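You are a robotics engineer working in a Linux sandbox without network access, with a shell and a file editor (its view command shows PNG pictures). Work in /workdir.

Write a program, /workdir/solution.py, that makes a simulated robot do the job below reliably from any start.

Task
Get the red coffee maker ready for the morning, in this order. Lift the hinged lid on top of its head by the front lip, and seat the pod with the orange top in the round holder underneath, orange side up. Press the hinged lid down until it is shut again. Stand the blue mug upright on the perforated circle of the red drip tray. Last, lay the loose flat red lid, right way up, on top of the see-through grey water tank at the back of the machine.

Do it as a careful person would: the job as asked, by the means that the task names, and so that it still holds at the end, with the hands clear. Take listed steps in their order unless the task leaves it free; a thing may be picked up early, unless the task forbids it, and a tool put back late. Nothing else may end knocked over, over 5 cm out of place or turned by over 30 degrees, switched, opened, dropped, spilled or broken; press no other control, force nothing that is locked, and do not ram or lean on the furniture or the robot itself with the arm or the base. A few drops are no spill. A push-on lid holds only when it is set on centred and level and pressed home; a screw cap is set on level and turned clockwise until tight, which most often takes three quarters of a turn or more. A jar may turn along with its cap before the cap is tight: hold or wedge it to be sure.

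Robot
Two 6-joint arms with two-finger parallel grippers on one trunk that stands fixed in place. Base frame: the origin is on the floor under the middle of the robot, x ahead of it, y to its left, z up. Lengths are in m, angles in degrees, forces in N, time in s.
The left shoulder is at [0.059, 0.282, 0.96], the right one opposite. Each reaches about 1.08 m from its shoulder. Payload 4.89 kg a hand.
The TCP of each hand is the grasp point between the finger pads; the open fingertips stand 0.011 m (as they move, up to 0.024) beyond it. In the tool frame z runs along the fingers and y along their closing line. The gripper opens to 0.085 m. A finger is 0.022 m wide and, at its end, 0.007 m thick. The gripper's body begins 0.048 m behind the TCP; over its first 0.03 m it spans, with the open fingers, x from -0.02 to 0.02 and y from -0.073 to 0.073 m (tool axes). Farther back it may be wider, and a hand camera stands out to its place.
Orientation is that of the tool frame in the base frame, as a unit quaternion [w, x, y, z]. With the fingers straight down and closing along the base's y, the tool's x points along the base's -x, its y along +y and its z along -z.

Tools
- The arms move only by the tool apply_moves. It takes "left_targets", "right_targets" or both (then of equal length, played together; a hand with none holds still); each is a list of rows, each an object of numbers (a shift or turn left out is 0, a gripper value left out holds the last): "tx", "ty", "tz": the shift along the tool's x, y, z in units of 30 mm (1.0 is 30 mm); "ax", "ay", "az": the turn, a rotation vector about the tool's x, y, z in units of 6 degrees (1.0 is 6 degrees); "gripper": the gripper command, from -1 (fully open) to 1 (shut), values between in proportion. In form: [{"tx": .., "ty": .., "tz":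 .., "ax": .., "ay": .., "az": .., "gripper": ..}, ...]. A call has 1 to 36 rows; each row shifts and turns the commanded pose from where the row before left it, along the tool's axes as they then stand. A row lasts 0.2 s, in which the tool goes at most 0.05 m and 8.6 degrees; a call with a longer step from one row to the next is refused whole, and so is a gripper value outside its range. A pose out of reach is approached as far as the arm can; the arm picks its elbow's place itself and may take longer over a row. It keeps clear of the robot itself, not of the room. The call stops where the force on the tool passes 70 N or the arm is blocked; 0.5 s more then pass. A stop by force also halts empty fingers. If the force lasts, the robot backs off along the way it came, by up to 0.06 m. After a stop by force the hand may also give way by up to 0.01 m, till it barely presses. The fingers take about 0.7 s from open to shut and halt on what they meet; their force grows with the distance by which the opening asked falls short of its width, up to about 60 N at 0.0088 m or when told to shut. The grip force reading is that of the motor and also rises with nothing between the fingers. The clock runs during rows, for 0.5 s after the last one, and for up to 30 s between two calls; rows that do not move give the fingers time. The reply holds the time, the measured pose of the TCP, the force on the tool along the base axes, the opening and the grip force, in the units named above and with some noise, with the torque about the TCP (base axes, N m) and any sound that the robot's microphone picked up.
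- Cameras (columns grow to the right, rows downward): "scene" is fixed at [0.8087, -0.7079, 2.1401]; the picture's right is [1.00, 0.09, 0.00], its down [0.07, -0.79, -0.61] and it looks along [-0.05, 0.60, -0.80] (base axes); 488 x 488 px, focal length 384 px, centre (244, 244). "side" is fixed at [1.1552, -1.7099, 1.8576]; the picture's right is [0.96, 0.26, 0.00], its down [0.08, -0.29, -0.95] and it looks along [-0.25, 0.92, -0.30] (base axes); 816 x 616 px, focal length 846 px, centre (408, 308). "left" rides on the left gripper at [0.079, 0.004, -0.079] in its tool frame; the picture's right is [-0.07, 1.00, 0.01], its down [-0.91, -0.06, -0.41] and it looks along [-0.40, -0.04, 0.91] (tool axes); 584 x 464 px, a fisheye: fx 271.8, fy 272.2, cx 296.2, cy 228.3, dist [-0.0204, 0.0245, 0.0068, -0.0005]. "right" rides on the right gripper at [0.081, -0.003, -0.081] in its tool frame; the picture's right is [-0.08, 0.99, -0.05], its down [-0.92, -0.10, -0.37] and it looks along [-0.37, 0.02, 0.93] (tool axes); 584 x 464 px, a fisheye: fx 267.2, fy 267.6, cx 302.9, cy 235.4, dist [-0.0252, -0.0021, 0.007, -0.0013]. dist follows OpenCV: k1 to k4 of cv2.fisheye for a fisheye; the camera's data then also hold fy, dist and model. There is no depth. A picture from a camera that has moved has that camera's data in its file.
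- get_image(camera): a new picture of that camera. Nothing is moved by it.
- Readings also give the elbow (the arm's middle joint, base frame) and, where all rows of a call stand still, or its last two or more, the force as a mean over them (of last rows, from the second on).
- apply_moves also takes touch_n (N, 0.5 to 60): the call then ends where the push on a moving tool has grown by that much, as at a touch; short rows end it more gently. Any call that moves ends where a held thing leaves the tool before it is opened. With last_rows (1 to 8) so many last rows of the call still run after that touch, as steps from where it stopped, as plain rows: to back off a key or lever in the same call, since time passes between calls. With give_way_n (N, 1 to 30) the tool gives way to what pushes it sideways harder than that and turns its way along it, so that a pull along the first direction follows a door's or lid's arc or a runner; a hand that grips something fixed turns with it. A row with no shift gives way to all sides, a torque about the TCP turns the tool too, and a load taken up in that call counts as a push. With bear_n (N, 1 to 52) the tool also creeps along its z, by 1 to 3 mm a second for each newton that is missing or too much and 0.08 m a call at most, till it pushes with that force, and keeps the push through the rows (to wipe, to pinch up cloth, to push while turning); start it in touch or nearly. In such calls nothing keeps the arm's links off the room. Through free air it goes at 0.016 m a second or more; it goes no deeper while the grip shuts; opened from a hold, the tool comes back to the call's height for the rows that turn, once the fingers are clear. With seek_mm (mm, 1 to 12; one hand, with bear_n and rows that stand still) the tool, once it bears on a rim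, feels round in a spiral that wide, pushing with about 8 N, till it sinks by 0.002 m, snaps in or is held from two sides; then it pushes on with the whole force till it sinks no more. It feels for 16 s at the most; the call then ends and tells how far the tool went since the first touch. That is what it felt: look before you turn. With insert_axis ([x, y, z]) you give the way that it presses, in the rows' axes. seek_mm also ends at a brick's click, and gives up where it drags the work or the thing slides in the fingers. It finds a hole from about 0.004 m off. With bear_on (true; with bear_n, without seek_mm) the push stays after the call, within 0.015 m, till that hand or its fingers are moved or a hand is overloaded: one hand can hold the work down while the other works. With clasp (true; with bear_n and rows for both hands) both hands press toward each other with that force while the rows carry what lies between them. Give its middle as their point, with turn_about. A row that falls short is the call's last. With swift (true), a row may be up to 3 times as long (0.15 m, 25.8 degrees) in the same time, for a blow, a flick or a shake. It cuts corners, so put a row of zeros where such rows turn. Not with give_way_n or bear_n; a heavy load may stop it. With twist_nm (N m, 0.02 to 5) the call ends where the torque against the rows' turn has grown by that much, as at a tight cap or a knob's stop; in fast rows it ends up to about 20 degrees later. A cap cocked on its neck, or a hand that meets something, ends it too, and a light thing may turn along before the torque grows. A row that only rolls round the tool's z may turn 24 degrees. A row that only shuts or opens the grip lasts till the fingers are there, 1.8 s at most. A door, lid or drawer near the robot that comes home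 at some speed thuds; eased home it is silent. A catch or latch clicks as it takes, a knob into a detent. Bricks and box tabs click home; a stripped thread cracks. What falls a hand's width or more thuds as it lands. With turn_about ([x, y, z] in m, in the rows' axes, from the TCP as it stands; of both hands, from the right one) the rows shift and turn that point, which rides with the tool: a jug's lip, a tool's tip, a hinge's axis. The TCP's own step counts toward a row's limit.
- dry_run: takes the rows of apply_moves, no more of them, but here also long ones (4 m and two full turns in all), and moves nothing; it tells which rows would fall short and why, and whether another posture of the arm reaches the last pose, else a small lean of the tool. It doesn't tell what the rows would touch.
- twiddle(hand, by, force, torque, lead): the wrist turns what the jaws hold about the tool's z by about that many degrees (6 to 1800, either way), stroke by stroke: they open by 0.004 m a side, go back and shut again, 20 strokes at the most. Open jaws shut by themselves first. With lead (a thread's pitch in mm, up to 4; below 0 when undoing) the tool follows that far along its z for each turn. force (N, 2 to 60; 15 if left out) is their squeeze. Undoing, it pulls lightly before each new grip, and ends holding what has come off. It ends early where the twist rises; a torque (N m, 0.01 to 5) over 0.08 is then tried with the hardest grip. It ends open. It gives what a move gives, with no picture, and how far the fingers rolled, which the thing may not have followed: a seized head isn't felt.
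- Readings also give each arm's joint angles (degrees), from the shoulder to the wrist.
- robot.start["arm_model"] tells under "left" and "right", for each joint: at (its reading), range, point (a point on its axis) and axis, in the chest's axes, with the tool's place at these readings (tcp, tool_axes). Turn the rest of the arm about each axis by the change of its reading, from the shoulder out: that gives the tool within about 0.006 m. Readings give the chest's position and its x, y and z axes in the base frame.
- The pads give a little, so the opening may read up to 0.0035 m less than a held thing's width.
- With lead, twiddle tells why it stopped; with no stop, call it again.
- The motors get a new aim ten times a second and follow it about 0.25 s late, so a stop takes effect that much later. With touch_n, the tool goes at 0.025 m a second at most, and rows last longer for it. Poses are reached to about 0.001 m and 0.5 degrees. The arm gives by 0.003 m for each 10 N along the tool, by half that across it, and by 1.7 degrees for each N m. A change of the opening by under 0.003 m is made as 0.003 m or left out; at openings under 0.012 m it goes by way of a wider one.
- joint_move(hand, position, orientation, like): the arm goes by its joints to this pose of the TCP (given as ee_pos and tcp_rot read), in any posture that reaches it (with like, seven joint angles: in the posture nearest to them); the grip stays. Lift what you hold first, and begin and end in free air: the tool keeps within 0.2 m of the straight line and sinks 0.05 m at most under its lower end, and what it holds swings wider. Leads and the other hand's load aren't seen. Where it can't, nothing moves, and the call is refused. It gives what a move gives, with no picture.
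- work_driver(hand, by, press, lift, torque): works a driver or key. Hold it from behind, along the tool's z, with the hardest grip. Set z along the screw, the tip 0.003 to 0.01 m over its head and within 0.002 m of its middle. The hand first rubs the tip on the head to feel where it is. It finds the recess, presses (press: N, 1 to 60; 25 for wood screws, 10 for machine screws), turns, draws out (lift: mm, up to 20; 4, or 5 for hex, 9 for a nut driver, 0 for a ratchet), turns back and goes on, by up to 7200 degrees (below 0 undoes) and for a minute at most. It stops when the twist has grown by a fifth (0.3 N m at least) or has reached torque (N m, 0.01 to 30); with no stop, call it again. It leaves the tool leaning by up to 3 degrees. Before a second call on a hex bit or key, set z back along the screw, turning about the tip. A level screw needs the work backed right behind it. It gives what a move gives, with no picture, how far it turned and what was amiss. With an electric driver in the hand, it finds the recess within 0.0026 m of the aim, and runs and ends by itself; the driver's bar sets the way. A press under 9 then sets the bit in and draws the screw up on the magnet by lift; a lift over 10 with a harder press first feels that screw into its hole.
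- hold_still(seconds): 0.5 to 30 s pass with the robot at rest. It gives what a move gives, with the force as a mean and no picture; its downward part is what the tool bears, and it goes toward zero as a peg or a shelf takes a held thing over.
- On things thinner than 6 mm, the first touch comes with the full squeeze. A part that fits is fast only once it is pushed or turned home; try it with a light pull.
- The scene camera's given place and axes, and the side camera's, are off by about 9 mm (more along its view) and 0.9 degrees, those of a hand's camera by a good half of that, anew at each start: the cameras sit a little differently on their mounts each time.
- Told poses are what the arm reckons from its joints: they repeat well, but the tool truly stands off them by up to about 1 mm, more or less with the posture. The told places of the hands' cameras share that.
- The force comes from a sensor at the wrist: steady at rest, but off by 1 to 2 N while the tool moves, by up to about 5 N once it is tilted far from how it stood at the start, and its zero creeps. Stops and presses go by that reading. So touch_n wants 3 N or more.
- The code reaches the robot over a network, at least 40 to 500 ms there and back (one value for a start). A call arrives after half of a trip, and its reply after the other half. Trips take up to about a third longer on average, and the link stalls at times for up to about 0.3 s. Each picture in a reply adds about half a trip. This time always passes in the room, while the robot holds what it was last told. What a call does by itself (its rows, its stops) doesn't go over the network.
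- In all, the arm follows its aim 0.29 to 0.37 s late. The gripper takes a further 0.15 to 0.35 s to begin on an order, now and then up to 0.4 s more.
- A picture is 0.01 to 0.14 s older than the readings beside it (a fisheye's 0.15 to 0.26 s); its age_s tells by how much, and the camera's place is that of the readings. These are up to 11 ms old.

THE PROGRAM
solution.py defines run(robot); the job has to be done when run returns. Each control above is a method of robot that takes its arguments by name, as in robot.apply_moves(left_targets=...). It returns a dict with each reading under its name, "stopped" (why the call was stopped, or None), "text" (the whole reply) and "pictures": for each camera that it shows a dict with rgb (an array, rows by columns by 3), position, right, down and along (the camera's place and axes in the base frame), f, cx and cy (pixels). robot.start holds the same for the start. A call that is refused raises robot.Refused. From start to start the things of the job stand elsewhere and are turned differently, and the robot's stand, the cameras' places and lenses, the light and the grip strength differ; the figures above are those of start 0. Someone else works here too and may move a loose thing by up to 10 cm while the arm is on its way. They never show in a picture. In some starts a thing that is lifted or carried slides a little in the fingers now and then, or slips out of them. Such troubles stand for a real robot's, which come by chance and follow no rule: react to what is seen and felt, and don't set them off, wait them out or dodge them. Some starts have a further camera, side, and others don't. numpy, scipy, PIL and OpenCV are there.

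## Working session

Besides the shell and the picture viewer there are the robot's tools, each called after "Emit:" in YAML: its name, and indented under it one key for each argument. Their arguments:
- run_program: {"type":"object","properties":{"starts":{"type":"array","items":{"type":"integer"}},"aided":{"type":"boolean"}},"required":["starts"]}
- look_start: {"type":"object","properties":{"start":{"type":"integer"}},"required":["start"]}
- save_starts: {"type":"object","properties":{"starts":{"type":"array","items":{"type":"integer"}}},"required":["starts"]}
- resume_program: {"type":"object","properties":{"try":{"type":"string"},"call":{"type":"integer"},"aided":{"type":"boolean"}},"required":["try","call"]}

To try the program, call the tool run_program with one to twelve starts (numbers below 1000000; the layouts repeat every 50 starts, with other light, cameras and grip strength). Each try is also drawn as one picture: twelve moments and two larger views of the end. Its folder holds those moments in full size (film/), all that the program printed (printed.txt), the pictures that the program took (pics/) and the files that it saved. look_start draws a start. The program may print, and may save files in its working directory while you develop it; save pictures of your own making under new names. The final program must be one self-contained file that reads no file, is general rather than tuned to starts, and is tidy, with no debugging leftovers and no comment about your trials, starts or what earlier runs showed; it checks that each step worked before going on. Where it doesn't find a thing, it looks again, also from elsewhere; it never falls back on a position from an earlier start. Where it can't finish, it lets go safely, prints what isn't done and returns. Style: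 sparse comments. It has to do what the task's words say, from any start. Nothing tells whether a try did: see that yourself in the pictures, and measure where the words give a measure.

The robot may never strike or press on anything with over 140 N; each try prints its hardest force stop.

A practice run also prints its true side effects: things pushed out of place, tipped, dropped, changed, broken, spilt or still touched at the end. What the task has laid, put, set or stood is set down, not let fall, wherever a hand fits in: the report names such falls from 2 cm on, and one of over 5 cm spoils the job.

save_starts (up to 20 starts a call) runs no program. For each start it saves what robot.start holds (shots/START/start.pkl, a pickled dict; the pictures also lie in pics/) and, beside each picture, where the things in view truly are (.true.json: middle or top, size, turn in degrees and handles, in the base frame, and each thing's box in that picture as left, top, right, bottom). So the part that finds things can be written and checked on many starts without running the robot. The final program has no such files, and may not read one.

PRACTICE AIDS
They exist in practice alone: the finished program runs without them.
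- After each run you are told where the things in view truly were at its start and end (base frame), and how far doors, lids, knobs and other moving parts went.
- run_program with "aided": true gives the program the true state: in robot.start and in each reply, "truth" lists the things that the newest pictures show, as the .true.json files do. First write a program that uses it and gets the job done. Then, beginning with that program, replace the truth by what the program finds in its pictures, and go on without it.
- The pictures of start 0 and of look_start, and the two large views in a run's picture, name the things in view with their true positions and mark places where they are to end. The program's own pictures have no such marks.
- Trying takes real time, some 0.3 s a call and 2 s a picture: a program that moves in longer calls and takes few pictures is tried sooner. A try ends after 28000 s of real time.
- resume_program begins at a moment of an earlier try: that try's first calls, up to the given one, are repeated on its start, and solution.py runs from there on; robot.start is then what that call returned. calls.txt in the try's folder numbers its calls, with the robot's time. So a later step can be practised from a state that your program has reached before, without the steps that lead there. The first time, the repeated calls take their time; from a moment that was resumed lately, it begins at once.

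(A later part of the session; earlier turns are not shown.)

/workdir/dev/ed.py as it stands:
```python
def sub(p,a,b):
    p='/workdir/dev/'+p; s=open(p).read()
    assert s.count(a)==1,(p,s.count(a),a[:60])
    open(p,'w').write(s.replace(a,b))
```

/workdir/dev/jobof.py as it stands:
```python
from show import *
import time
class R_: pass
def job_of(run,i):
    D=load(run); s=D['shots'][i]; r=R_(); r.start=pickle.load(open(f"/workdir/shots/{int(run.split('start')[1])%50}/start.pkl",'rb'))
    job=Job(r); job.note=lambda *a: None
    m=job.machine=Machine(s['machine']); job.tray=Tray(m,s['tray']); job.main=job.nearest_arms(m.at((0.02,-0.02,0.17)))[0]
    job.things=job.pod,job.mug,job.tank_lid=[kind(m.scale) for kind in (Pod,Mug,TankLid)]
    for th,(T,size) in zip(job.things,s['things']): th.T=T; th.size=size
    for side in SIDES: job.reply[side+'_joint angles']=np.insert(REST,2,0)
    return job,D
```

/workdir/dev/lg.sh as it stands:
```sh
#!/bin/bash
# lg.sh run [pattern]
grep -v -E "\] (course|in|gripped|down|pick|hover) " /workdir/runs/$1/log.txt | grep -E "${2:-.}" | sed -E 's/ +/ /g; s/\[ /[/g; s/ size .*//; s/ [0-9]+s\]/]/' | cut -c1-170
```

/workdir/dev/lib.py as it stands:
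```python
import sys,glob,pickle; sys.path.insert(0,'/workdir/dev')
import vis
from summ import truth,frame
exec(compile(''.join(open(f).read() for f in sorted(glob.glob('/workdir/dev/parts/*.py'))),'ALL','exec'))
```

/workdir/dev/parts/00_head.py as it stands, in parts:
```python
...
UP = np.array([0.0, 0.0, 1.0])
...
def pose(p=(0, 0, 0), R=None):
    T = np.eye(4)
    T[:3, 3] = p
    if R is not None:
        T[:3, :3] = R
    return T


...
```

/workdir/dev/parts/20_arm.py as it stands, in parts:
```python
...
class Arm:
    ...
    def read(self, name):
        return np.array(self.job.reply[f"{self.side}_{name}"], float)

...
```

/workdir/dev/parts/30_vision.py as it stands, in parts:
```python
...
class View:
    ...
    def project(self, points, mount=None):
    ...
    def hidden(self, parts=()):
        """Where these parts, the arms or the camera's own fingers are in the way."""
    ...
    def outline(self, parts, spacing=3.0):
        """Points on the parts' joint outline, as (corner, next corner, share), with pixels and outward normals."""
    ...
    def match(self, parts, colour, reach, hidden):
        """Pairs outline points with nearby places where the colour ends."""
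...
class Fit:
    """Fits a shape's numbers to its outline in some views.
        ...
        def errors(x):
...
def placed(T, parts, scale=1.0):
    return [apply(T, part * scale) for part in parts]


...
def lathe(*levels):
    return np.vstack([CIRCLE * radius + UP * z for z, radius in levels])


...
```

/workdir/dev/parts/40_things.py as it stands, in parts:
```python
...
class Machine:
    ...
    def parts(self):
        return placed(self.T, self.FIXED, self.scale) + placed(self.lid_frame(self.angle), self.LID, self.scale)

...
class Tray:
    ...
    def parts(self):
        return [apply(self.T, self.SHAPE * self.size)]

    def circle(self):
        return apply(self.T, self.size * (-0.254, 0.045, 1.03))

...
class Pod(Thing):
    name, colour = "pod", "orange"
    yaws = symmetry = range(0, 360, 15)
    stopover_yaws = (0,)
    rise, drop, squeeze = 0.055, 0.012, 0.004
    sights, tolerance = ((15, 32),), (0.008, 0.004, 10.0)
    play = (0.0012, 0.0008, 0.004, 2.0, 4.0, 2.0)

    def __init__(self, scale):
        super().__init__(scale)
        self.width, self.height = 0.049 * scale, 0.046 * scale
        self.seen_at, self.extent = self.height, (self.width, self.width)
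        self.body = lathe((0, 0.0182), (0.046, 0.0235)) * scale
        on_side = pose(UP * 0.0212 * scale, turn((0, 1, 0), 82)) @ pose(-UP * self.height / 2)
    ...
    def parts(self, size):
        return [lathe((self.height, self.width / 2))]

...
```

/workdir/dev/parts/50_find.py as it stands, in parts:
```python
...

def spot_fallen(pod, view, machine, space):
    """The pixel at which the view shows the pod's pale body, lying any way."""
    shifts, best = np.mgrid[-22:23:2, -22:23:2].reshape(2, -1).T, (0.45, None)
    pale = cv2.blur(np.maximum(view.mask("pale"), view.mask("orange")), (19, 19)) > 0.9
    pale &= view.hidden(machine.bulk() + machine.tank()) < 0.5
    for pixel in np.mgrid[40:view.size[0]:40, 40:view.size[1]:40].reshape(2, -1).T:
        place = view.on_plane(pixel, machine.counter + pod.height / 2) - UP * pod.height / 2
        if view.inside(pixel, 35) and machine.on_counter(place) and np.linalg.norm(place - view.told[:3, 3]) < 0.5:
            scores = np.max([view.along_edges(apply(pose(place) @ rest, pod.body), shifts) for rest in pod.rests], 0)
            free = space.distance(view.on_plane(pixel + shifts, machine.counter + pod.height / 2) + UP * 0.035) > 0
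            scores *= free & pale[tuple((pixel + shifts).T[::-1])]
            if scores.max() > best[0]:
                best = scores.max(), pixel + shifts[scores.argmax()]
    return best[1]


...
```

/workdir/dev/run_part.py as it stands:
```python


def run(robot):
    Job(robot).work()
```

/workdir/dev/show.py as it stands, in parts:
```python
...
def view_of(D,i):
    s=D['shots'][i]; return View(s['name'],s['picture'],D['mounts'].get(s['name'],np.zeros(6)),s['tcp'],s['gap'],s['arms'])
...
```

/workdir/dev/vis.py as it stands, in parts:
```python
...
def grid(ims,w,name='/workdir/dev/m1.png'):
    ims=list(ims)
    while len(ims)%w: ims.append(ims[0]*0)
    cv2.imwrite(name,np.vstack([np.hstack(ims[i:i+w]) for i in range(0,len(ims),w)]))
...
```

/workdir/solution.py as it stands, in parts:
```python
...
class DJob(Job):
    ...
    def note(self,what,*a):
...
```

```bash
cd /workdir/dev; cat parts/10_kin.py parts/30_vision.py
```

```text
# ---------------------------------------------------------------- arm model and free space

class Kinematics:
    """One arm; the left is worked out as the mirror image of the right."""

    def __init__(self, side, start):
        model = start["arm_model"][side]
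        point = np.array(model["point"])
        across = np.array(model["axis"][1])
        flat = point - np.outer(point @ across, across)
        self.base = np.array(start["chest position"]) + point[0]
        self.mirror = np.array([1.0, -1.0 if side == "left" else 1.0, 1.0])
        self.upper = np.linalg.norm(flat[3] - flat[1])
        self.fore = np.linalg.norm(flat[4] - flat[3])
        self.wrist = abs((point[6] - point[5]) @ model["axis"][5])
        self.offset = abs((point[5] - point[0]) @ across)
        self.tool = abs((model["tcp"] - point[5]) @ model["axis"][6])
        self.low, self.high = np.delete(np.array(model["range"]), 2, 0).T + [[4.0], [-4.0]]
        self.low[2] = self.low[4] = 14.0  # away from the stretched elbow and the wrist's singularity
        self.high[4] = 144.0  # beyond this the hand meets its own wrist

    def chain(self, q):
        q = np.radians(np.atleast_2d(q))[:, :, None]
        out = np.hstack([np.cos(q[:, 0]), np.sin(q[:, 0]), 0 * q[:, 0]])
        across = np.cross(UP, out)

        def pointing(angle):
            return out * np.sin(angle) + UP * np.cos(angle)

        elbow = self.upper * pointing(q[:, 1])
        wrist = elbow + self.fore * pointing(q[:, 1] + q[:, 2])
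        link = pointing(q[:, 1] + q[:, 2] - q[:, 3] + np.pi / 2)
        hub = wrist + self.offset * across + self.wrist * link
        z = np.cross(across, link) * np.sin(q[:, 4]) + across * np.cos(q[:, 4])
        x = -link * np.cos(q[:, 5]) - np.cross(z, link) * np.sin(q[:, 5])
        m = self.mirror
        T = np.tile(np.eye(4), (len(q), 1, 1))
        T[:, :3] = np.stack([x * m, np.cross(z * m, x * m), z * m, (hub + self.tool * z) * m + self.base], -1)
        return T, across * m, link * m, elbow * m + self.base, wrist * m + self.base, hub * m + self.base

    def forward(self, q):
        return self.chain(q)[0]

    def solve(self, poses):
        """Joint angles in the start's posture, NaN where a pose is out of reach."""
        T = np.asarray(poses).reshape(-1, 4, 4)
        x, z = T[:, :3, 0] * self.mirror, T[:, :3, 2] * self.mirror
        hub = (T[:, :3, 3] - self.base) * self.mirror - self.tool * z
        with np.errstate(invalid="ignore", divide="ignore"):
            q0 = np.arctan2(hub[:, 1], hub[:, 0]) - np.arcsin(self.offset / np.hypot(hub[:, 0], hub[:, 1]))
            out = np.stack([np.cos(q0), np.sin(q0), 0 * q0], 1)
            across = np.cross(UP, out)
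            q4 = np.arccos((z * across).sum(1))
            link = unit(np.cross(z, across))
            wrist = hub - self.wrist * link
            r, h = (wrist * out).sum(1), wrist[:, 2]
            q2 = np.arccos((r * r + h * h - self.upper ** 2 - self.fore ** 2) / (2 * self.upper * self.fore))
            q1 = np.arctan2(r, h) - np.arctan2(self.fore * np.sin(q2), self.upper + self.fore * np.cos(q2))
            q3 = q1 + q2 + np.pi / 2 - np.arctan2((link * out).sum(1), link[:, 2])
            q5 = np.arctan2(-(x * np.cross(z, link)).sum(1), -(x * link).sum(1))
            q = np.degrees(np.stack([q0, q1, q2, q3, q4, q5], 1))
            q[:, 3] = (q[:, 3] - self.low[3]) % 360.0 + self.low[3]
            q[~((q >= self.low) & (q <= self.high)).all(1)] = np.nan
        return q

    def slack(self, q):
        """Degrees to the nearest joint limit."""
        return np.minimum(q - self.low, self.high - q).min(-1)

    def balls(self, q, extra):
        """Balls that cover the arm (upper arm and forearm first) and those given in the tool frame."""
        T, across, link, elbow, wrist, hub = self.chain(q)
        z = T[:, :3, 2]
        parts = [(self.base + 0.158 * across, 0.06)]
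        parts += [(self.base + (elbow - self.base) * t + 0.138 * across, 0.066) for t in (0.3, 0.55, 0.8, 1.0)]
        parts += [(elbow + 0.03 * across, 0.068)]
        parts += [(elbow + (wrist - elbow) * t, 0.048) for t in (0.2, 0.36, 0.52, 0.68, 0.84)]
        parts += [(wrist + t * across, 0.052) for t in (-0.015, 0.06, self.offset)]
        parts += [(hub - t * link, 0.052) for t in (0.125, 0.05)]
        parts += [(hub + t * z, r) for t, r in ((-0.025, 0.052), (0.02, 0.048), (0.06, 0.046), (0.1, 0.044))]
        centres = np.concatenate([np.stack([c for c, _ in parts], 1),
                                  extra[:, :3] @ T[:, :3, :3].transpose(0, 2, 1) + T[:, None, :3, 3]], 1)
        return centres, np.concatenate([[r for _, r in parts], extra[:, 3]])


ARM_BALLS, WRIST_BALLS = 11, 20


def tip_reach(gap):
    """How far the fingertips stand beyond the TCP."""
    return np.sqrt(0.0572 ** 2 - (gap / 2 - 0.0052) ** 2) - 0.0327


def fingertips(gap):
    """Corners of the fingers' outer sides."""
    return np.array([(x, side * (gap / 2 + thick), tip_reach(gap) - behind) for x in (-0.011, 0.011) for side in (-1, 1)
                     for thick, behind in ((0.007, 0), (0.014, 0.025))])


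def hand_balls(gap, tips=True):
    """Gripper and camera as balls (x, y, z, radius) in the tool frame."""
    half, tip = gap / 2, tip_reach(gap)
    balls = [(0, 0, -0.11, 0.041), (0, 0.018, -0.08, 0.03), (0, -0.018, -0.08, 0.03),
             (0.086, 0, -0.094, 0.029), (0.055, 0, -0.11, 0.018)]
    for s in (-1, 1):
        balls += [(0, s * (0.039 + 0.4 * half), -0.06, 0.02), (0, s * (half + 0.021), tip - 0.053, 0.014)]
        balls += [(x, s * (half + 0.0077), tip - 0.047, 0.01) for x in (-0.012, 0.012)]
        if tips:
            balls += [(0, s * (half + 0.004), tip - behind, 0.012) for behind in (0.01, 0.027)]
    return np.array(balls)


class Space:
    """Boxes, with rounded upright edges, to keep clear of."""

    def __init__(self):
        self.boxes, self.extra = [], 0.0

    def add(self, T, low, high, radius=0.0, scale=1.0):
        low, high, radius = np.array(low) * scale - self.extra, np.array(high) * scale + self.extra, radius * scale
        self.boxes.append((inverse(T @ pose((low + high) / 2)), (high - low) / 2 - (radius, radius, 0), radius))

    def distance(self, points):
        def outside(a, b):
            return np.hypot(np.maximum(a, 0), np.maximum(b, 0)) + np.minimum(np.maximum(a, b), 0)

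        flat = points.reshape(-1, 3)
        best = np.full(len(flat), 9.0)
        for into, half, radius in self.boxes:
            x, y, z = (np.abs(apply(into, flat)) - half).T
            best = np.minimum(best, outside(outside(x, y) - radius, z))
        return best.reshape(points.shape[:-1])


def line_between(a, b, step=2.0):
    n = max(1, int(np.ceil(np.abs((b - a) * (1, 1, 0.8, 0.45, 0.4, 0.25)).max() / step)))
    return a + np.linspace(0, 1, n + 1)[:, None] * (b - a)


def find_path(clearance, start, goal, low, high, margin=0.03):
    """Corners of a path in six coordinates: straight if that is free, else by two random trees."""
    ends = np.minimum(clearance(np.array([start, goal])) - 0.003, margin)

    def free_part(a, b):
        line = line_between(a, b, 1.2)
        need = np.minimum(ends[0] + 0.001 * np.abs(line - start).max(1), ends[1] + 0.001 * np.abs(line - goal).max(1))
        blocked = np.flatnonzero(clearance(line) < np.minimum(need, margin))
        return (line[max(blocked[0] - 2, 0)], False) if len(blocked) else (b, True)

    def grow(tree, target):
        near = int(np.argmin([np.abs(q - target).sum() for q, _ in tree]))
        reached, whole = free_part(tree[near][0], target)
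        tree.append((reached, near))
        return reached, whole

    def branch(tree):
        nodes, i = [], len(tree) - 1
        while i is not None:
            nodes.append(tree[i][0])
            i = tree[i][1]
        return nodes

    if free_part(start, goal)[1]:
        return [start, goal]
    rng = np.random.default_rng(1)
    trees = [(start, None)], [(goal, None)]
    for i in range(500):
        sample = start + rng.random() * (goal - start) + rng.normal(size=6) * (high - low) * min(0.06 + 0.002 * i, 0.25)
        reached, _ = grow(trees[i % 2], np.clip(sample, low, high))
        if grow(trees[1 - i % 2], reached)[1]:
            break
    else:
        return None
    path = branch(trees[0])[::-1] + branch(trees[1])[1:]
    for _ in range(50):
        if len(path) < 3:
            break
        i, j = np.sort(rng.choice(len(path) - 1, 2, replace=False))
        a, b = (path[n] + rng.random() * (path[n + 1] - path[n]) for n in (i, j))
        if free_part(path[i], path[j + 1])[1]:
            path = path[:i + 1] + path[j + 1:]
        elif free_part(a, b)[1]:
            path = path[:i + 1] + [a, b] + path[j + 1:]
    return path


# ---------------------------------------------------------------- pictures and outlines

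def told_pose(picture):
    axes = np.array([picture["right"], picture["down"], picture["along"]]).T
    return pose(picture["position"], Rotation.from_matrix(axes).as_matrix())


class View:
    """A picture with its camera's model; mount is the shared correction of that camera's told pose."""

    def __init__(self, name, picture, mount, tcp=None, gap=None, arms=()):
        self.name, self.mount, self.tcp, self.gap, self.arms = name, mount, tcp, gap, arms
        self.rgb = np.asarray(picture["rgb"], np.float32)
        self.told = told_pose(picture)
        self.pivot = np.zeros(3) if tcp is None else apply(inverse(self.told) @ tcp, (0.005, 0, -0.008))
        self.focal = np.array([picture["f"], picture.get("fy", picture["f"])])
        self.centre = np.array([picture["cx"], picture["cy"]]) - 0.5
        self.dist = np.array(picture["dist"]) if picture.get("model") == "fisheye" else None
        self.size = np.array(self.rgb.shape[1::-1])
        self.rgb = self.rgb * self.white_balance()
        self.masks = {}

    def white_balance(self):
        pixels = self.rgb[::3, ::3].reshape(-1, 3)
        pale = pixels[(pixels.min(1) > 0.62 * pixels.max(1)) & (pixels.max(1) > 40) & (pixels.max(1) < 250)]
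        if len(pale) < 200:
            return np.ones(3, np.float32)
        white = np.median(pale[pale.sum(1) >= np.percentile(pale.sum(1), 60)], 0)
        return (white.mean() / white * np.clip(190 / white.mean(), 0.7, 2.0)).astype(np.float32)

    def camera(self, mount=None):
        mount = self.mount if mount is None else mount
        return self.told @ pose(self.pivot + mount[:3], cv2.Rodrigues(np.radians(mount[3:]))[0]) @ pose(-self.pivot)

    def bend(self, angle):
        return angle * np.polyval([*self.dist[::-1], 1.0], angle * angle)

    def project(self, points, mount=None):
        c = apply(inverse(self.camera(mount)), points)
        if self.dist is None:
            scale = 1 / np.maximum(c[..., 2], 1e-3)
        else:
            r = np.hypot(c[..., 0], c[..., 1]) + 1e-12
            scale = self.bend(np.minimum(np.arctan2(r, c[..., 2]), 1.5)) / r
        return c[..., :2] * scale[..., None] * self.focal + self.centre

    def rays(self, pixels):
        xy = (np.asarray(pixels, float) - self.centre) / self.focal
        if self.dist is not None:
            r = np.linalg.norm(xy, axis=-1, keepdims=True) + 1e-12
            angles = np.linspace(0, 1.45, 300)
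            xy = xy / r * np.tan(np.interp(r, self.bend(angles), angles))
        return unit(np.concatenate([xy, np.ones_like(xy[..., :1])], -1)) @ self.camera()[:3, :3].T

    def on_plane(self, pixels, height):
        eye, rays = self.camera()[:3, 3], self.rays(pixels)
        return eye + rays * ((height - eye[2]) / np.minimum(rays[..., 2:], -1e-3))

    def inside(self, pixels, border=4):
        ok = ((pixels >= border) & (pixels < self.size - 1 - border)).all(-1)
        if self.dist is not None:
            ok &= np.linalg.norm(pixels - self.centre, axis=-1) < self.size[0] / 2 - 12 - border
        return ok

    def sample(self, image, pixels):
        flat = np.asarray(pixels, np.float32).reshape(-1, pixels.shape[-2], 2)
        values = cv2.remap(image, flat[..., 0], flat[..., 1], cv2.INTER_LINEAR, borderMode=cv2.BORDER_REPLICATE)
        return values.reshape(pixels.shape[:-1] + image.shape[2:])

    def mask(self, colour):
        if colour not in self.masks:
            channels = np.moveaxis(cv2.GaussianBlur(self.rgb, (0, 0), 0.7), 2, 0)
            self.masks[colour] = COLOURS[colour](*channels).astype(np.float32)
        return self.masks[colour]

    def edges(self):
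        """Complex numbers at twice the angle of each edge's normal, of size near 1 where the edge is clear."""
        if "edges" not in self.masks:
            down, right = np.gradient(np.log(cv2.GaussianBlur(self.rgb, (0, 0), 1.2) + 20), axis=(0, 1))
            slope = right + 1j * down
            self.masks["edges"] = (slope ** 2).sum(2) / ((np.abs(slope) ** 2).sum(2) + 0.006 ** 2) * (self.hidden() < 0.5)
        return self.masks["edges"]

    def along_edges(self, part, shifts):
        """How well the part's outline runs along edges, from -1 to 1, for each shift in pixels."""
        pixels, normals = self.outline([part])[3:]
        at = np.clip(np.round(pixels + shifts[:, None]).astype(int), 0, self.size - 1)
        return (self.edges()[at[..., 1], at[..., 0]] @ (normals @ (1, -1j)) ** 2).real / (len(pixels) + 3)

    def hidden(self, parts=()):
        """Where these parts, the arms or the camera's own fingers are in the way."""
        if "arms" not in self.masks:
            self.masks["arms"] = self.paint([ball[:3] + ball[3] * BALL for ball in self.arms
                                             if unit(apply(inverse(self.told), ball[:3]))[2] > 0.35])
            self.masks["arms"] |= ~self.inside(np.indices(self.size).T, 0)
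        if self.tcp is not None:
            parts = list(parts) + placed(self.tcp, finger_cover(self.gap))
        return cv2.dilate(self.paint(parts) | self.masks["arms"], np.ones((5, 5), np.uint8)).astype(np.float32)

    def hulls(self, parts):
        """For each convex part, the indices of the corners that make its outline."""
        eye = self.camera()[:3, 3]
        out = []
        for part in parts:
            rays = unit(part - eye)
            z = unit(rays.min(0) + rays.max(0))
            x = unit(np.cross(z, (0.3, 0.5, 0.1)))
            flat = rays @ np.array([x, np.cross(z, x)]).T / np.maximum(rays @ z, 0.02)[:, None]
            out.append(cv2.convexHull((flat * 1000).astype(np.float32), returnPoints=False)[:, 0])
        return out

    def paint(self, parts):
        image = np.zeros(self.size[::-1], np.uint8)
        for part, hull in zip(parts, self.hulls(parts)):
            t = np.linspace(0, 1, 1 if self.dist is None else 5, endpoint=False)[:, None]
            ring = part[hull][:, None] * (1 - t) + part[np.roll(hull, -1)][:, None] * t
            if apply(inverse(self.told), part)[:, 2].mean() > 0:
                pixels = np.clip(self.project(ring.reshape(-1, 3)), -3000, 3000)
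                cv2.fillPoly(image, [np.round(pixels * 8).astype(np.int32)], 1, shift=3)
        return image

    def outline(self, parts, spacing=3.0):
        """Points on the parts' joint outline, as (corner, next corner, share), with pixels and outward normals."""
        eye, corners = self.camera()[:3, 3], np.vstack(parts)
        firsts = np.cumsum([0] + [len(part) for part in parts])
        rings = [hull + first for hull, first in zip(self.hulls(parts), firsts)]
        a, b = np.concatenate(rings), np.concatenate([np.roll(ring, -1) for ring in rings])
        owner = np.repeat(np.arange(len(rings)), [len(ring) for ring in rings])
        inward = unit(np.cross(corners[a] - eye, corners[b] - eye))
        lengths = np.linalg.norm(unit(corners[a] - eye) - unit(corners[b] - eye), axis=1) * self.focal[0] + 1e-9
        marks = np.concatenate([[0], np.cumsum(lengths)])
        at = np.arange(spacing / 2, marks[-1], spacing)
        edge = np.searchsorted(marks, at) - 1
        share = ((at - marks[edge]) / lengths[edge])[:, None]
        points = corners[a[edge]] * (1 - share) + corners[b[edge]] * share
        beyond = unit(points - eye) - inward[edge] * 0.7 / self.focal[0]
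        depth = np.minimum.reduceat(beyond @ inward.T, np.searchsorted(owner, np.arange(len(rings))), axis=1)
        pixels = self.project(points)
        along = unit(self.project(points + 1e-4 * unit(corners[b[edge]] - corners[a[edge]])) - pixels)
        normals = np.stack([along[:, 1], -along[:, 0]], 1)
        keep = (depth.max(1) < 0) & self.inside(pixels)
        return a[edge][keep], b[edge][keep], share[keep], pixels[keep], normals[keep]

    def match(self, parts, colour, reach, hidden):
        """Pairs outline points with nearby places where the colour ends."""
        a, b, share, pixels, normals = self.outline(parts, 3.0 if self.tcp is not None else 2.0)
        if len(a):
            free = self.sample(hidden, pixels) < 0.5
            a, b, share, pixels, normals = (v[free] for v in (a, b, share, pixels, normals))
        if not len(a):
            return a, b, share, pixels, normals, 0
        found, good = (self.glaze_ends if "blue" in colour else self.colour_ends)(colour, pixels, normals, reach)
        good &= self.inside(found) & (self.sample(hidden, found) < 0.5)
        return a[good], b[good], share[good], found[good], normals[good], len(a)

    def colour_ends(self, colour, pixels, normals, reach):
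        steps = np.arange(-reach - 1, reach + 1.1, 0.5)
        on = self.sample(self.mask(colour), pixels[:, None] + steps[:, None] * normals[:, None]) > 0.5
        ends = on[:, :-5] & on[:, 2:-3] & ~on[:, 3:-2] & ~on[:, 5:]
        offsets = np.where(ends, steps[2:-3] + 0.25, 1e3)
        offset = offsets[np.arange(len(pixels)), np.abs(offsets).argmin(1)]
        good = offset < 1e2
        rough = pixels + np.where(good, offset, 0)[:, None] * normals
        # The edge lies where the pixel is half the inner colour, half the outer.
        steps = np.arange(-3.5, 3.1, 0.5)
        profile = self.sample(self.rgb, rough[:, None] + steps[:, None] * normals[:, None])
        inner, outer = profile[:, :2].mean(1), profile[:, -2:].mean(1)
        contrast = ((inner - outer) ** 2).sum(1)
        mix = ((profile - outer[:, None]) * (inner - outer)[:, None]).sum(2) / (contrast[:, None] + 1)
        fine = steps[0] - 0.25 + 0.5 * np.clip(2 * mix - 0.5, 0, 1).sum(1)
        return rough + fine[:, None] * normals, good & (contrast > 25 ** 2) & (np.abs(fine + 0.25) < 2)

    def glaze_ends(self, colour, pixels, normals, reach):
        """Blue glaze pales toward its outline, so its end is taken as the sharpest change beside blue."""
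        away = normals if colour == "blue" else -normals
        steps = np.arange(-reach - 14, reach + 1.1, 0.5)
        line = pixels[:, None] + steps[:, None] * away[:, None]
        change = ndimage.gaussian_filter1d(self.sample(self.rgb, line), 1.5, axis=1, order=1, mode="nearest")
        slope = np.linalg.norm(change, axis=-1) if colour == "blue" else change[..., 0]
        beside = ndimage.maximum_filter1d(self.sample(self.mask("blue"), line), 25, origin=12) > 0.5
        peaks = beside & (slope == ndimage.maximum_filter1d(slope, 3)) & (np.abs(steps) <= reach)
        best = (peaks * slope / (1 + (steps / reach) ** 2)).argmax(1)
        before, top, after = (slope[np.arange(len(pixels)), best + i] for i in (-1, 0, 1))
        offset = steps[best] + 0.25 * (after - before) / np.maximum(2 * top - before - after, 1e-3)
        return pixels + offset[:, None] * away, peaks.any(1) & (top > 3.5)


COLOURS = {
    "red": lambda r, g, b: (r > 1.36 * g + 6) & (r > 1.12 * b) & (g - b < 0.27 * (r - b)),
    "orange": lambda r, g, b: ndimage.binary_closing(
        (r > 1.3 * b + 14) & (g - b > 0.24 * (r - b)) & (g - b < 0.78 * (r - b)), np.ones((7, 7))),
    "blue": lambda r, g, b: (b > 1.18 * r + 7) & (b > 1.08 * g + 2),
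    "pale": lambda r, g, b: (g > 60) & (r < 1.3 * g) & (b < 1.15 * r),
}
HAND_MOUNT_SPREAD = np.array([0.0002, 0.0002, 0.0004, 0.3, 0.3, 0.15])
FIXED_MOUNT_SPREAD = np.array([0.006, 0.006, 0.013, 0.6, 0.6, 0.6])


class Fit:
    """Fits a shape's numbers to its outline in some views.

    Each term is (view, colour, shape, hidden), where shape maps the numbers to convex parts in the base frame.
    cameras holds the expected mount of each camera whose mount is to be fitted too.
    """

    def __init__(self, terms, guess, spread, reaches=(12, 8, 5, 3, 3), cameras=()):
        guess, n = np.array(guess, float), len(guess)
        views = {view.name: view for view, *_ in terms if view.name in cameras}
        slots = {name: slice(n + 6 * i, n + 6 * i + 6) for i, name in enumerate(views)}
        prior = np.concatenate([guess] + [cameras[name] for name in views])
        spread = np.concatenate([spread] + [HAND_MOUNT_SPREAD if name in SIDES else FIXED_MOUNT_SPREAD for name in views])
        x = (np.concatenate([guess] + [view.mount for view in views.values()]) - prior) / spread

        def mount_of(view, values):
            return values[slots[view.name]] if view.name in slots else view.mount

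        def errors(x):
            values, corners, out = prior + x * spread, {}, []
            for (view, _, shape, _), (a, b, share, found, normals, _) in zip(terms, matches):
                if shape not in corners:
                    corners[shape] = np.vstack(shape(values[:n]))
                points = corners[shape][a] * (1 - share) + corners[shape][b] * share
                out.append(((view.project(points, mount_of(view, values)) - found) * normals).sum(1))
            return np.concatenate(out)

        for reach in reaches:
            values = (prior + x * spread)[:n]
            matches = [view.match(shape(values), colour, reach, hidden) for view, colour, shape, hidden in terms]
            error = errors(x)
            slope = np.stack([(errors(x + 1e-3 * e) - error) / 1e-3 for e in np.eye(len(x))], 1)
            step = np.zeros(len(x))
            for scale in np.array([1.0, 0.6, 0.4, 0.25, 0.25]) * reach:
                weight = 1 / (1 + ((error + slope @ step) / scale) ** 2) ** 2 / max(reach / 2, 1.5) ** 2
                normal = slope.T @ (slope * weight[:, None]) + np.eye(len(x))
                step = -np.linalg.solve(normal, slope.T @ (weight * error) + x)
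            x = x + step
            for name, view in views.items():
                view.mount[:] = (prior + x * spread)[slots[name]]
        self.error = errors(x)
        self.values = (prior + x * spread)[:n]
        self.doubt = (np.sqrt(np.diag(np.linalg.inv(normal))) * spread)[:n]
        self.count = int((np.abs(self.error) < 1.5).sum())
        self.share = self.count / max(sum(m[-1] for m in matches), 1)


def placed(T, parts, scale=1.0):
    return [apply(T, part * scale) for part in parts]


def slab(x0, x1, y0, y1, levels, front, back):
    """A rounded rectangle (corner radii at low and high y) at each (height, inset)."""
    points = []
    for z, inset in levels:
        for quarter, (x, y, r) in enumerate(((x1, y1, back), (x0, y1, back), (x0, y0, front), (x1, y0, front))):
            angles = np.radians(90 * quarter + np.linspace(0, 90, 7 if r else 1))
            sx, sy = (1, -1, -1, 1)[quarter], (1, 1, -1, -1)[quarter]
            r = max(r, inset)
            points.append(np.stack([x - sx * r + (r - inset) * np.cos(angles),
                                    y - sy * r + (r - inset) * np.sin(angles), z + 0 * angles], 1))
    return np.vstack(points)


CIRCLE = np.array([level(a) for a in range(0, 360, 10)])
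BALL = np.array([level(a) * np.cos(e) + UP * np.sin(e) for e in np.radians(np.arange(-80, 81, 20))
                 for a in range(0, 360, 24)])


def lathe(*levels):
    return np.vstack([CIRCLE * radius + UP * z for z, radius in levels])


def block(low, high):
    return np.array([(x, y, z) for x in (low[0], high[0]) for y in (low[1], high[1]) for z in (low[2], high[2])])


def finger_cover(gap):
    """What the gripper hides in its own camera, in the tool frame."""
    half, tip = gap / 2, tip_reach(gap)
    finger = [block((-0.011, half, tip - 0.038), (0.011, half + 0.007, tip)),
              block((-0.008, half + 0.007, tip - 0.04), (0.008, half + 0.014, tip - 0.005)),
              np.vstack([block((-0.02, half + 0.003, tip - 0.05), (0.02, half + 0.033, tip - 0.039)),
                         block((-0.02, 0.005, -0.076), (0.02, 0.058 + 0.4 * half, -0.07))])]
    return finger + [part * (1, -1, 1) for part in finger] + [block((-0.03, -0.04, -0.085), (0.03, 0.04, -0.052))]


def pad_edges(gap):
    """Points on the finger pads' edges in the tool frame, the edges' directions, and their lighter sides."""
    half, tip, side = gap / 2, tip_reach(gap), 0.0104
    root, rubber, back = tip - 0.0371, half + 0.00177, half + 0.007
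    edges = (((-side, half, root + 0.002), (-side, half, tip - 0.005), (-1, 0, 0), 12),
             ((-0.007, half, tip), (0.007, half, tip), (0, 0, 1), 8),
             ((side, rubber, root + 0.002), (side, rubber, tip - 0.005), (0, 1, 0), 12),
             ((side, back, root + 0.002), (side, back, tip - 0.012), (0, -1, 0), 10),
             ((side, rubber + 0.001, root), (side, back - 0.001, root), (0, 0, 1), 6),
             ((-0.008, half, root), (0.009, half, root), (0, 0, 1), 10))
    one = np.array([(point, np.subtract(b, a), lighter) for a, b, lighter, n in edges for point in np.linspace(a, b, n)])
    return np.moveaxis(np.vstack([one, one * (1, -1, 1)]), 1, 0)


def mount_from_fingers(view):
    """How a hand's camera truly sits, from where it sees the open fingers."""
    points, *directions = pad_edges(view.gap)
    along, lighter = (unit(view.project(apply(view.tcp, points + 1e-4 * unit(v))) - view.project(apply(view.tcp, points)))
                      for v in directions)
    normals = unit(lighter - along * (lighter * along).sum(1, keepdims=True))
    points, grey = apply(view.tcp, points), np.log(view.rgb.mean(2) + 12)
    coarse, fine = (np.gradient(cv2.GaussianBlur(grey, (0, 0), blur))[::-1] for blur in (1.5, 1.0))

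    def score(slopes, pixels):
        found = np.stack([ndimage.map_coordinates(s, [pixels[..., 1], pixels[..., 0]], order=1) for s in slopes], -1)
        return np.arcsinh((found * normals).sum(-1) / 0.04).mean(-1)

    shifts = np.mgrid[-14:14.1:0.8, -14:14.1:0.8, -26:26.1:2].reshape(3, -1).T
    scores = score(coarse, view.project(points - (shifts / 1000 @ view.told[:3, :3].T)[:, None]))
    units = np.repeat([0.001, 1.0], 3)
    best = minimize(lambda x: 0.02 * x[3:] @ x[3:] - score(fine, view.project(points, x * units)),
                    [*shifts[np.argmax(scores)], 0, 0, 0], method="Powell",
                    options={"xtol": 0.02, "ftol": 1e-5, "direc": 0.2 * np.eye(6)})
    return best.x * units
```

```bash
cd /workdir/dev; ./lg.sh 035_start19 "pod|recheck" | head -30; cat show.py | head -30; cat v5.py
```

```text
[23 p9] recheck fit 0.59/251 angle 43.8 /42.9 err [-0.1 -0.1 0. ] yaw 0.3
[31 p11] recheck fit 0.46/219 angle 77.7 /76.6 err [-0.2 0.4 0. ] yaw 0.3
[34 p13] located fit 0.86/36 pod err [-2. -0.2 0.9] yaw 0.0 lean 0.0/0
[34 p13] plan pod 2.8 left False 35.0 0.0496
[40 p16] hold fit 0.90/57 [-0.5 -0.7 -0.8 0. 0. 0.2] 0.0491 pod err [-3.7 -1.7 0.5] yaw 0.0 lean 0.0/0
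[42 p17] hold fit 0.91/58 [-0.1 -0.5 -0.9 0.3 0. 0.2] 0.0491 pod err [-3.4 -1.3 1.1] yaw 0.0 lean 0.3/0
[44 p18] hold fit 0.81/52 [0.1 -0.3 -0.9 0.3 0. 0.1] 0.0491 pod err [-2.6 -1.2 0.7] yaw 0.0 lean 0.5/0
[46 p19] hold fit 0.97/62 [-0.1 -0.4 -0.9 -0.1 -0.4 0.1] 0.0491 pod err [-3.2 -1.1 0.3] yaw 0.0 lean 0.7/0
[48 p20] hold fit 0.70/45 [-0.1 -0.1 0.5 0.8 -2.5 0.1] 0.0491 pod err [-2.9 -0.6 1.5] yaw 0.0 lean 2.4/0
[50 p21] hold fit 0.98/63 [-0. -0.5 -0.8 0.1 -0.3 0.2] 0.0491 pod err [-3. -1.1 1.1] yaw 0.0 lean 0.5/0
[52 p22] hold fit 0.86/54 [0. -0.3 -0.5 0.5 -0.2 0.1] 0.0491 pod err [-2.8 -1.2 0.7] yaw 0.0 lean 0.3/0
[52 p22] recheck failed fit 0.38/71 angle 77.7 /76.6 err [-0.2 0.4 0. ] yaw 0.3
[55 p22] lowered TOUCH [0.1 -1.3 0.4] [-0.5 -0.2 12.3] pod err [-3. -1.1 1.3] yaw 0.0 lean 0.3/0
[60 p24] inspect fit 0.83/96 [-7.4 -1.9 1.7] pod err [-4.1 -1.6 1.8] yaw 0.0 lean 0.7/0
[60 p24] plan pod 2.6 left False 35.0 0.0496
[64 p25] TROUBLE the fingers did not get round the pod
[67 p27] inspect fit 0.91/100 [-6.3 -1.3 1. ] pod err [-3.1 -1.1 1. ] yaw 0.0 lean 0.9/0
[83 p29] recheck fit 0.60/216 angle 0.4 /0.1 err [-0.2 0.4 0. ] yaw 0.1
import sys
from lib import *
def load(run):
    return pickle.load(open(f'/workdir/runs/{run}/shots.pkl','rb'))
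def view_of(D,i):
    s=D['shots'][i]; return View(s['name'],s['picture'],D['mounts'].get(s['name'],np.zeros(6)),s['tcp'],s['gap'],s['arms'])
if __name__=='__main__':
    D=load(sys.argv[1]); ims=[]
    for i in map(int,sys.argv[2:]):
        im=D['shots'][i]['picture']['rgb'][:,:,::-1].copy()
        im=cv2.resize(im,(584,464)); ims.append(vis.label(im,f"{i} {D['shots'][i]['name']}"))
    vis.grid(ims,min(3,len(ims)) if len(ims)!=4 else 2)
from jobof import *
ims=[]
for a in sys.argv[1:]:
    run,i=a.split(':'); i=int(i); job,D=job_of(run,i); mug=job.mug; t=D['shots'][i]['truth']['mug']
    ms=[s['truth']['mug'] for s in D['shots']][0]['size']
    c=np.array(t['centre'])-level(t['yaw'])*(ms[0]-ms[1])/2-UP*ms[2]/2; T=pose(c); mug.T=T
    for j in (i-1,i):
        v=view_of(D,j); p=v.project(c[None]+UP*0.05)[0]; S=2.6; h=88
        M=np.array([[S,0,-S*(p[0]-h)],[0,S,-S*(p[1]-h)]]); im=cv2.warpAffine(D['shots'][j]['picture']['rgb'][:,:,::-1],M,(int(2*h*S),)*2,flags=cv2.INTER_CUBIC)
        hid=v.hidden(job.cover_for(mug))
        for col,parts in mug.outlines():
            P=placed(T,parts(np.array([ms[1]/2,ms[2]])))
            for q in v.outline(P)[3]: cv2.circle(im,tuple(np.round(M@[*q,1]).astype(int)),1,(0,255,0),-1)
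            for q in v.match(P,col,18,hid)[3]: cv2.circle(im,tuple(np.round(M@[*q,1]).astype(int)),2,(0,255,255) if col=='blue' else (255,0,255),-1)
        ims.append(im)
vis.grid(ims,4)
```

```bash
cd /workdir/dev; cat > v6.py <<'E'
from jobof import *
ims=[]
for a in sys.argv[1:]:
    run,idx=a.split(':')
    for j in map(int,idx.split(',')):
        job,D=job_of(run,j); pod=job.pod; t=D['shots'][j]['truth']['mild coffee pod']
        c=np.array(t['centre'])-UP*t['size'][2]/2; T=pose(c)
        v=view_of(D,j); p=v.project(c[None]+UP*0.046)[0]; h=max(45,int(0.035*270/np.linalg.norm(v.told[:3,3]-c-UP*0.046))); S=190/h
        M=np.array([[S,0,-S*(p[0]-h)],[0,S,-S*(p[1]-h)]]); im=cv2.warpAffine(D['shots'][j]['picture']['rgb'][:,:,::-1],M,(380,)*2,flags=cv2.INTER_CUBIC)
        P=placed(T,pod.parts(None))
        for q in v.outline(P)[3]: cv2.circle(im,tuple(np.round(M@[*q,1]).astype(int)),1,(0,255,0),-1)
        for q in v.match(P,'orange',8,v.hidden())[3]: cv2.circle(im,tuple(np.round(M@[*q,1]).astype(int)),2,(255,0,255),-1)
        ims.append(im)
    print(t['size'],pod.width,pod.height)
vis.grid(ims,4)
E
python3 v6.py 035_start19:13,16,23,24 035_start33:13,16 ; ./lg.sh 035_start33 "inspect"
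```

```text
[0.05, 0.05, 0.047] 0.0495624110943927 0.046527977762082944
[0.051, 0.051, 0.047] 0.050724565897688034 0.047618980230482645
[82 p32] inspect fit 0.86/94 [-6.2 -0.7 0.7] pod err [-3.5 -0.7 1.2] yaw 0.0 lean 0.2/0
[134 p50] inspect fit 0.61/233 [0.2 1.1 1.4] mug err [-2.4 -0.8 0.3] yaw 0.8 lean 0.2/0
[191 p74] inspect fit 0.84/193 [0.7 -1.2 1.4] tank lid err [-0.3 -0.6 1.4] yaw 0.2 lean 0.8/0
```

View /workdir/dev/m1.png

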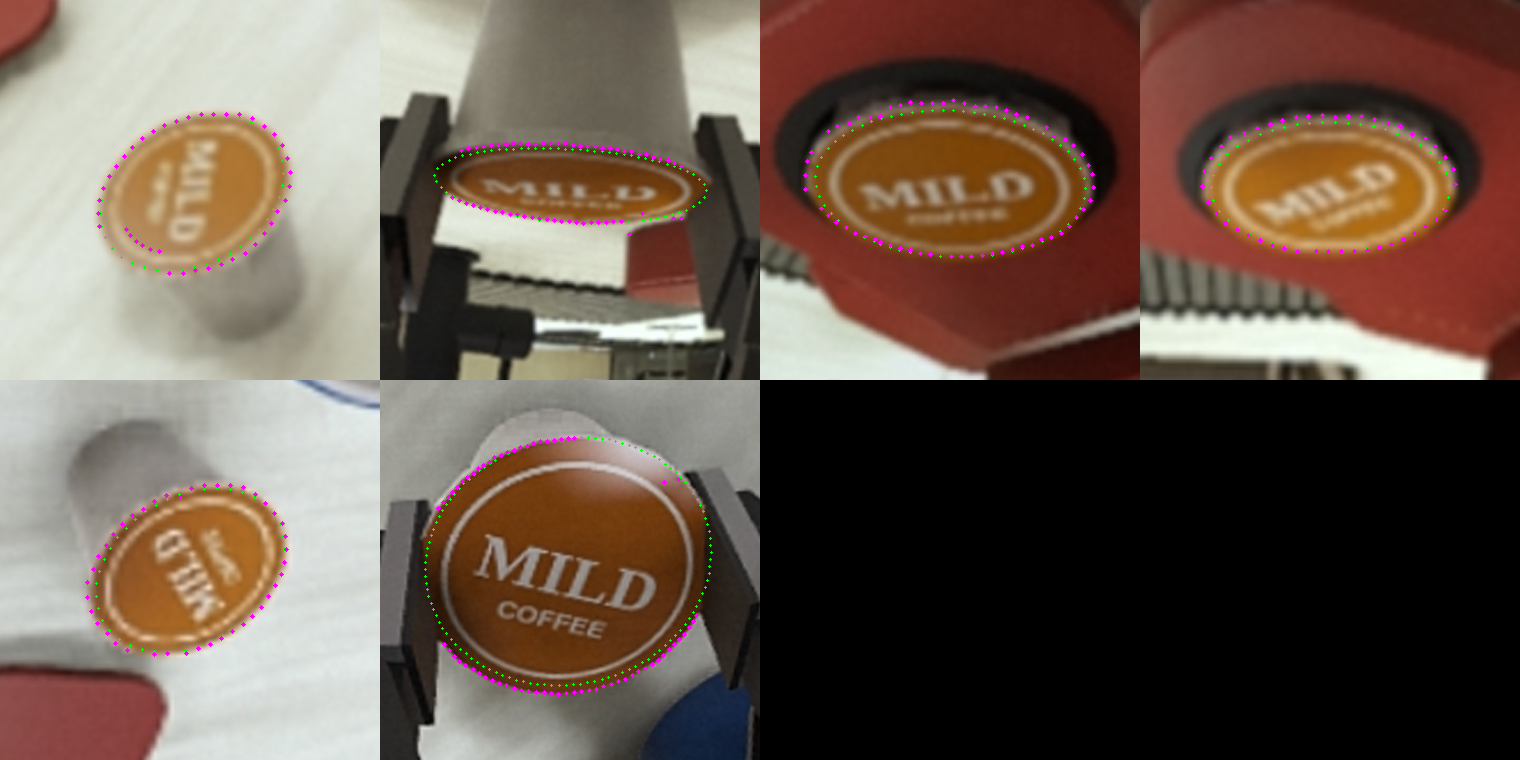

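```bash
cd /workdir/dev; cat > t_podw.py <<'E'
from jobof import *
import re
from multiprocessing import Pool
cv2.setNumThreads(1)
def one(d):
    run=d.split('/')[-1]; L=open(d+'/log.txt').read().split('\n')
    holds=[int(re.search(r' p(\d+) ',l)[1]) for l in L if '] hold' in l and 'pod err' in l][:5]
    insp=[int(re.search(r' p(\d+) ',l)[1]) for l in L if '] inspect' in l and 'pod err' in l]
    if not insp: return None
    job,D=job_of(run,holds[0]); pod=job.pod; out=[]
    for idx in (holds,[insp[0]-1,insp[0]]):
        terms=[]
        for j in idx:
            t=D['shots'][j]['truth']['mild coffee pod']; c=np.array(t['centre'])+UP*t['size'][2]/2; v=view_of(D,j)
            terms.append((v,'orange',(lambda c: lambda x:[c+x[1:]+lathe((0,x[0]/2))])(c),v.hidden()))
        out.append(Fit(terms,[pod.width,0,0,0],[0.003,0.0003,0.0003,0.0003]).values[0])
    return [int(run.split('start')[1])/1000,pod.width,t['size'][0],D['shots'][holds[1]]['gap'],*out]
with Pool(2) as p: R=np.array([r for r in p.map(one,sorted(glob.glob('/workdir/runs/03[0345]_start*'))) if r])*1000
np.set_printoptions(precision=1,suppress=True,linewidth=200)
print(R.T)
for i in (1,2,3): print((R[:,4:]-R[:,[i]]).mean(0),(R[:,4:]-R[:,[i]]).std(0))
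E
python3 t_podw.py
```

```text
[[10.  11.  12.  14.  16.  18.  20.  22.  23.  24.  25.  26.  27.  15.  28.  29.  30.  31.  33.  34.  15.  17.  19.  32.  33.  35.  36.  37.  38.  39. ]
 [49.8 45.6 48.2 48.2 45.  50.6 50.3 49.5 45.4 48.7 50.3 48.8 44.6 50.2 49.9 50.1 49.8 49.7 50.7 49.  50.1 45.5 49.6 44.6 50.7 45.7 44.2 49.8 44.9 50.4]
 [50.  46.  48.  48.  45.  51.  50.  50.  45.  49.  51.  49.  45.  50.  50.  50.  50.  50.  51.  49.  50.  46.  50.  45.  51.  46.  44.  50.  45.  51. ]
 [49.6 45.1 47.9 47.5 44.8 49.5 49.5 49.6 44.9 46.8 50.2 47.6 43.2 49.9 49.7 48.8 49.2 49.  49.3 48.4 49.9 44.9 49.1 43.2 49.6 44.  42.4 48.4 44.4 49.6]
 [51.  46.8 49.4 49.8 45.8 52.2 51.9 51.1 46.3 50.5 51.8 49.8 45.6 52.1 50.8 51.1 51.3 51.4 52.  50.6 52.  46.5 52.  45.3 52.6 47.1 46.  51.3 45.7 52.5]
 [52.3 47.5 50.8 50.4 47.5 52.5 53.4 53.  48.1 49.8 53.6 51.6 46.5 51.6 52.  53.1 51.9 53.3 53.8 51.9 52.1 47.1 52.2 47.2 52.7 48.3 46.6 52.8 47.2 52.2]]
[1.4 2.4] [0.4 0.6]
[1.2 2.3] [0.5 0.7]
[2.2 3.2] [0.7 0.8]
```

```bash
cd /workdir/dev; python3 - <<'E'
from ed import sub
sub('parts/40_things.py','return [lathe((self.height, self.width / 2))]','return [lathe((self.height, 0.516 * self.width))]')
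sub('parts/40_things.py','((15, 32),), (0.008, 0.004, 10.0)','((15, 32),), (0.01, 0.004, 10.0)')
E
python3 t_seq.py; grep -n "note(" parts/*.py | wc -l; grep -n "doubt\|\.error" parts/*.py
```

```text
pod  21 rms [1.7 1.  1.7 0.9 1.7 0.9] max [3.4 2.8 3.4 2.8 3.4 2.8] flag [0. 0. 0.]
pod slid 1 rms [51.1 81.8 51.1 81.8 51.1 81.8] max [51.1 81.8 51.1 81.8 51.1 81.8] flag [0. 0. 0.]
mug  23 rms [4.9 4.5 3.  1.8 3.  1.8] max [12.5 14.7  5.5  5.8  5.5  5.8] flag [2. 0. 0.]
mug slid 5 rms [4.1 3.7 4.  3.7 4.  3.7] max [7.  6.7 7.  6.7 7.  6.7] flag [0. 0. 0.]
tank lid  29 rms [0.8 0.9 0.9 0.4 0.9 0.4] max [1.5 2.6 1.6 0.8 1.6 0.8] flag [0. 0. 0.]
tank lid slid 6 rms [1.1 0.6 1.1 0.6 1.1 0.6] max [2.2 1.1 2.3 1.  2.3 1. ] flag [6. 5. 5.]
25
parts/30_vision.py:240:        self.error = errors(x)
parts/30_vision.py:242:        self.doubt = (np.sqrt(np.diag(np.linalg.inv(normal))) * spread)[:n]
parts/30_vision.py:243:        self.count = int((np.abs(self.error) < 1.5).sum())
```

```bash
cd /workdir/dev; python3 - <<'E'
from ed import sub
sub('parts/30_vision.py','''        self.error = errors(x)
        self.values = (prior + x * spread)[:n]
        self.doubt = (np.sqrt(np.diag(np.linalg.inv(normal))) * spread)[:n]
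        self.count = int((np.abs(self.error) < 1.5).sum())''','''        self.values = (prior + x * spread)[:n]
        self.count = int((np.abs(errors(x)) < 1.5).sum())''')
sub('parts/50_find.py','''


def spot_fallen''','''

def spot_fallen''') if '\n\n\n\ndef spot_fallen' in open('parts/50_find.py').read() else None
E
cat > final.sh <<'E'
#!/bin/bash
cd /workdir/dev; cat parts/*.py run_part.py | grep -v '^ *self\.note(' > /workdir/solution.py; python3 -m py_compile /workdir/solution.py; python3 -m pyflakes /workdir/solution.py 2>/dev/null; wc /workdir/solution.py
E
chmod +x final.sh; ./final.sh; grep -n -B3 "def spot_fallen" /workdir/solution.py; grep -n "note" /workdir/solution.py; awk 'length>130' /workdir/solution.py | wc -l; awk 'length>120' /workdir/solution.py | wc -l
```

```text
 1907 11351 95038 /workdir/solution.py
1155-               key=lambda U: sum(w * agreement(v, placed(U, handle), "blue", h) for v, h, w in zip(views, hidden, weights)))
1156-
1157-
1158:def spot_fallen(pod, view, machine, space):
0
32
```

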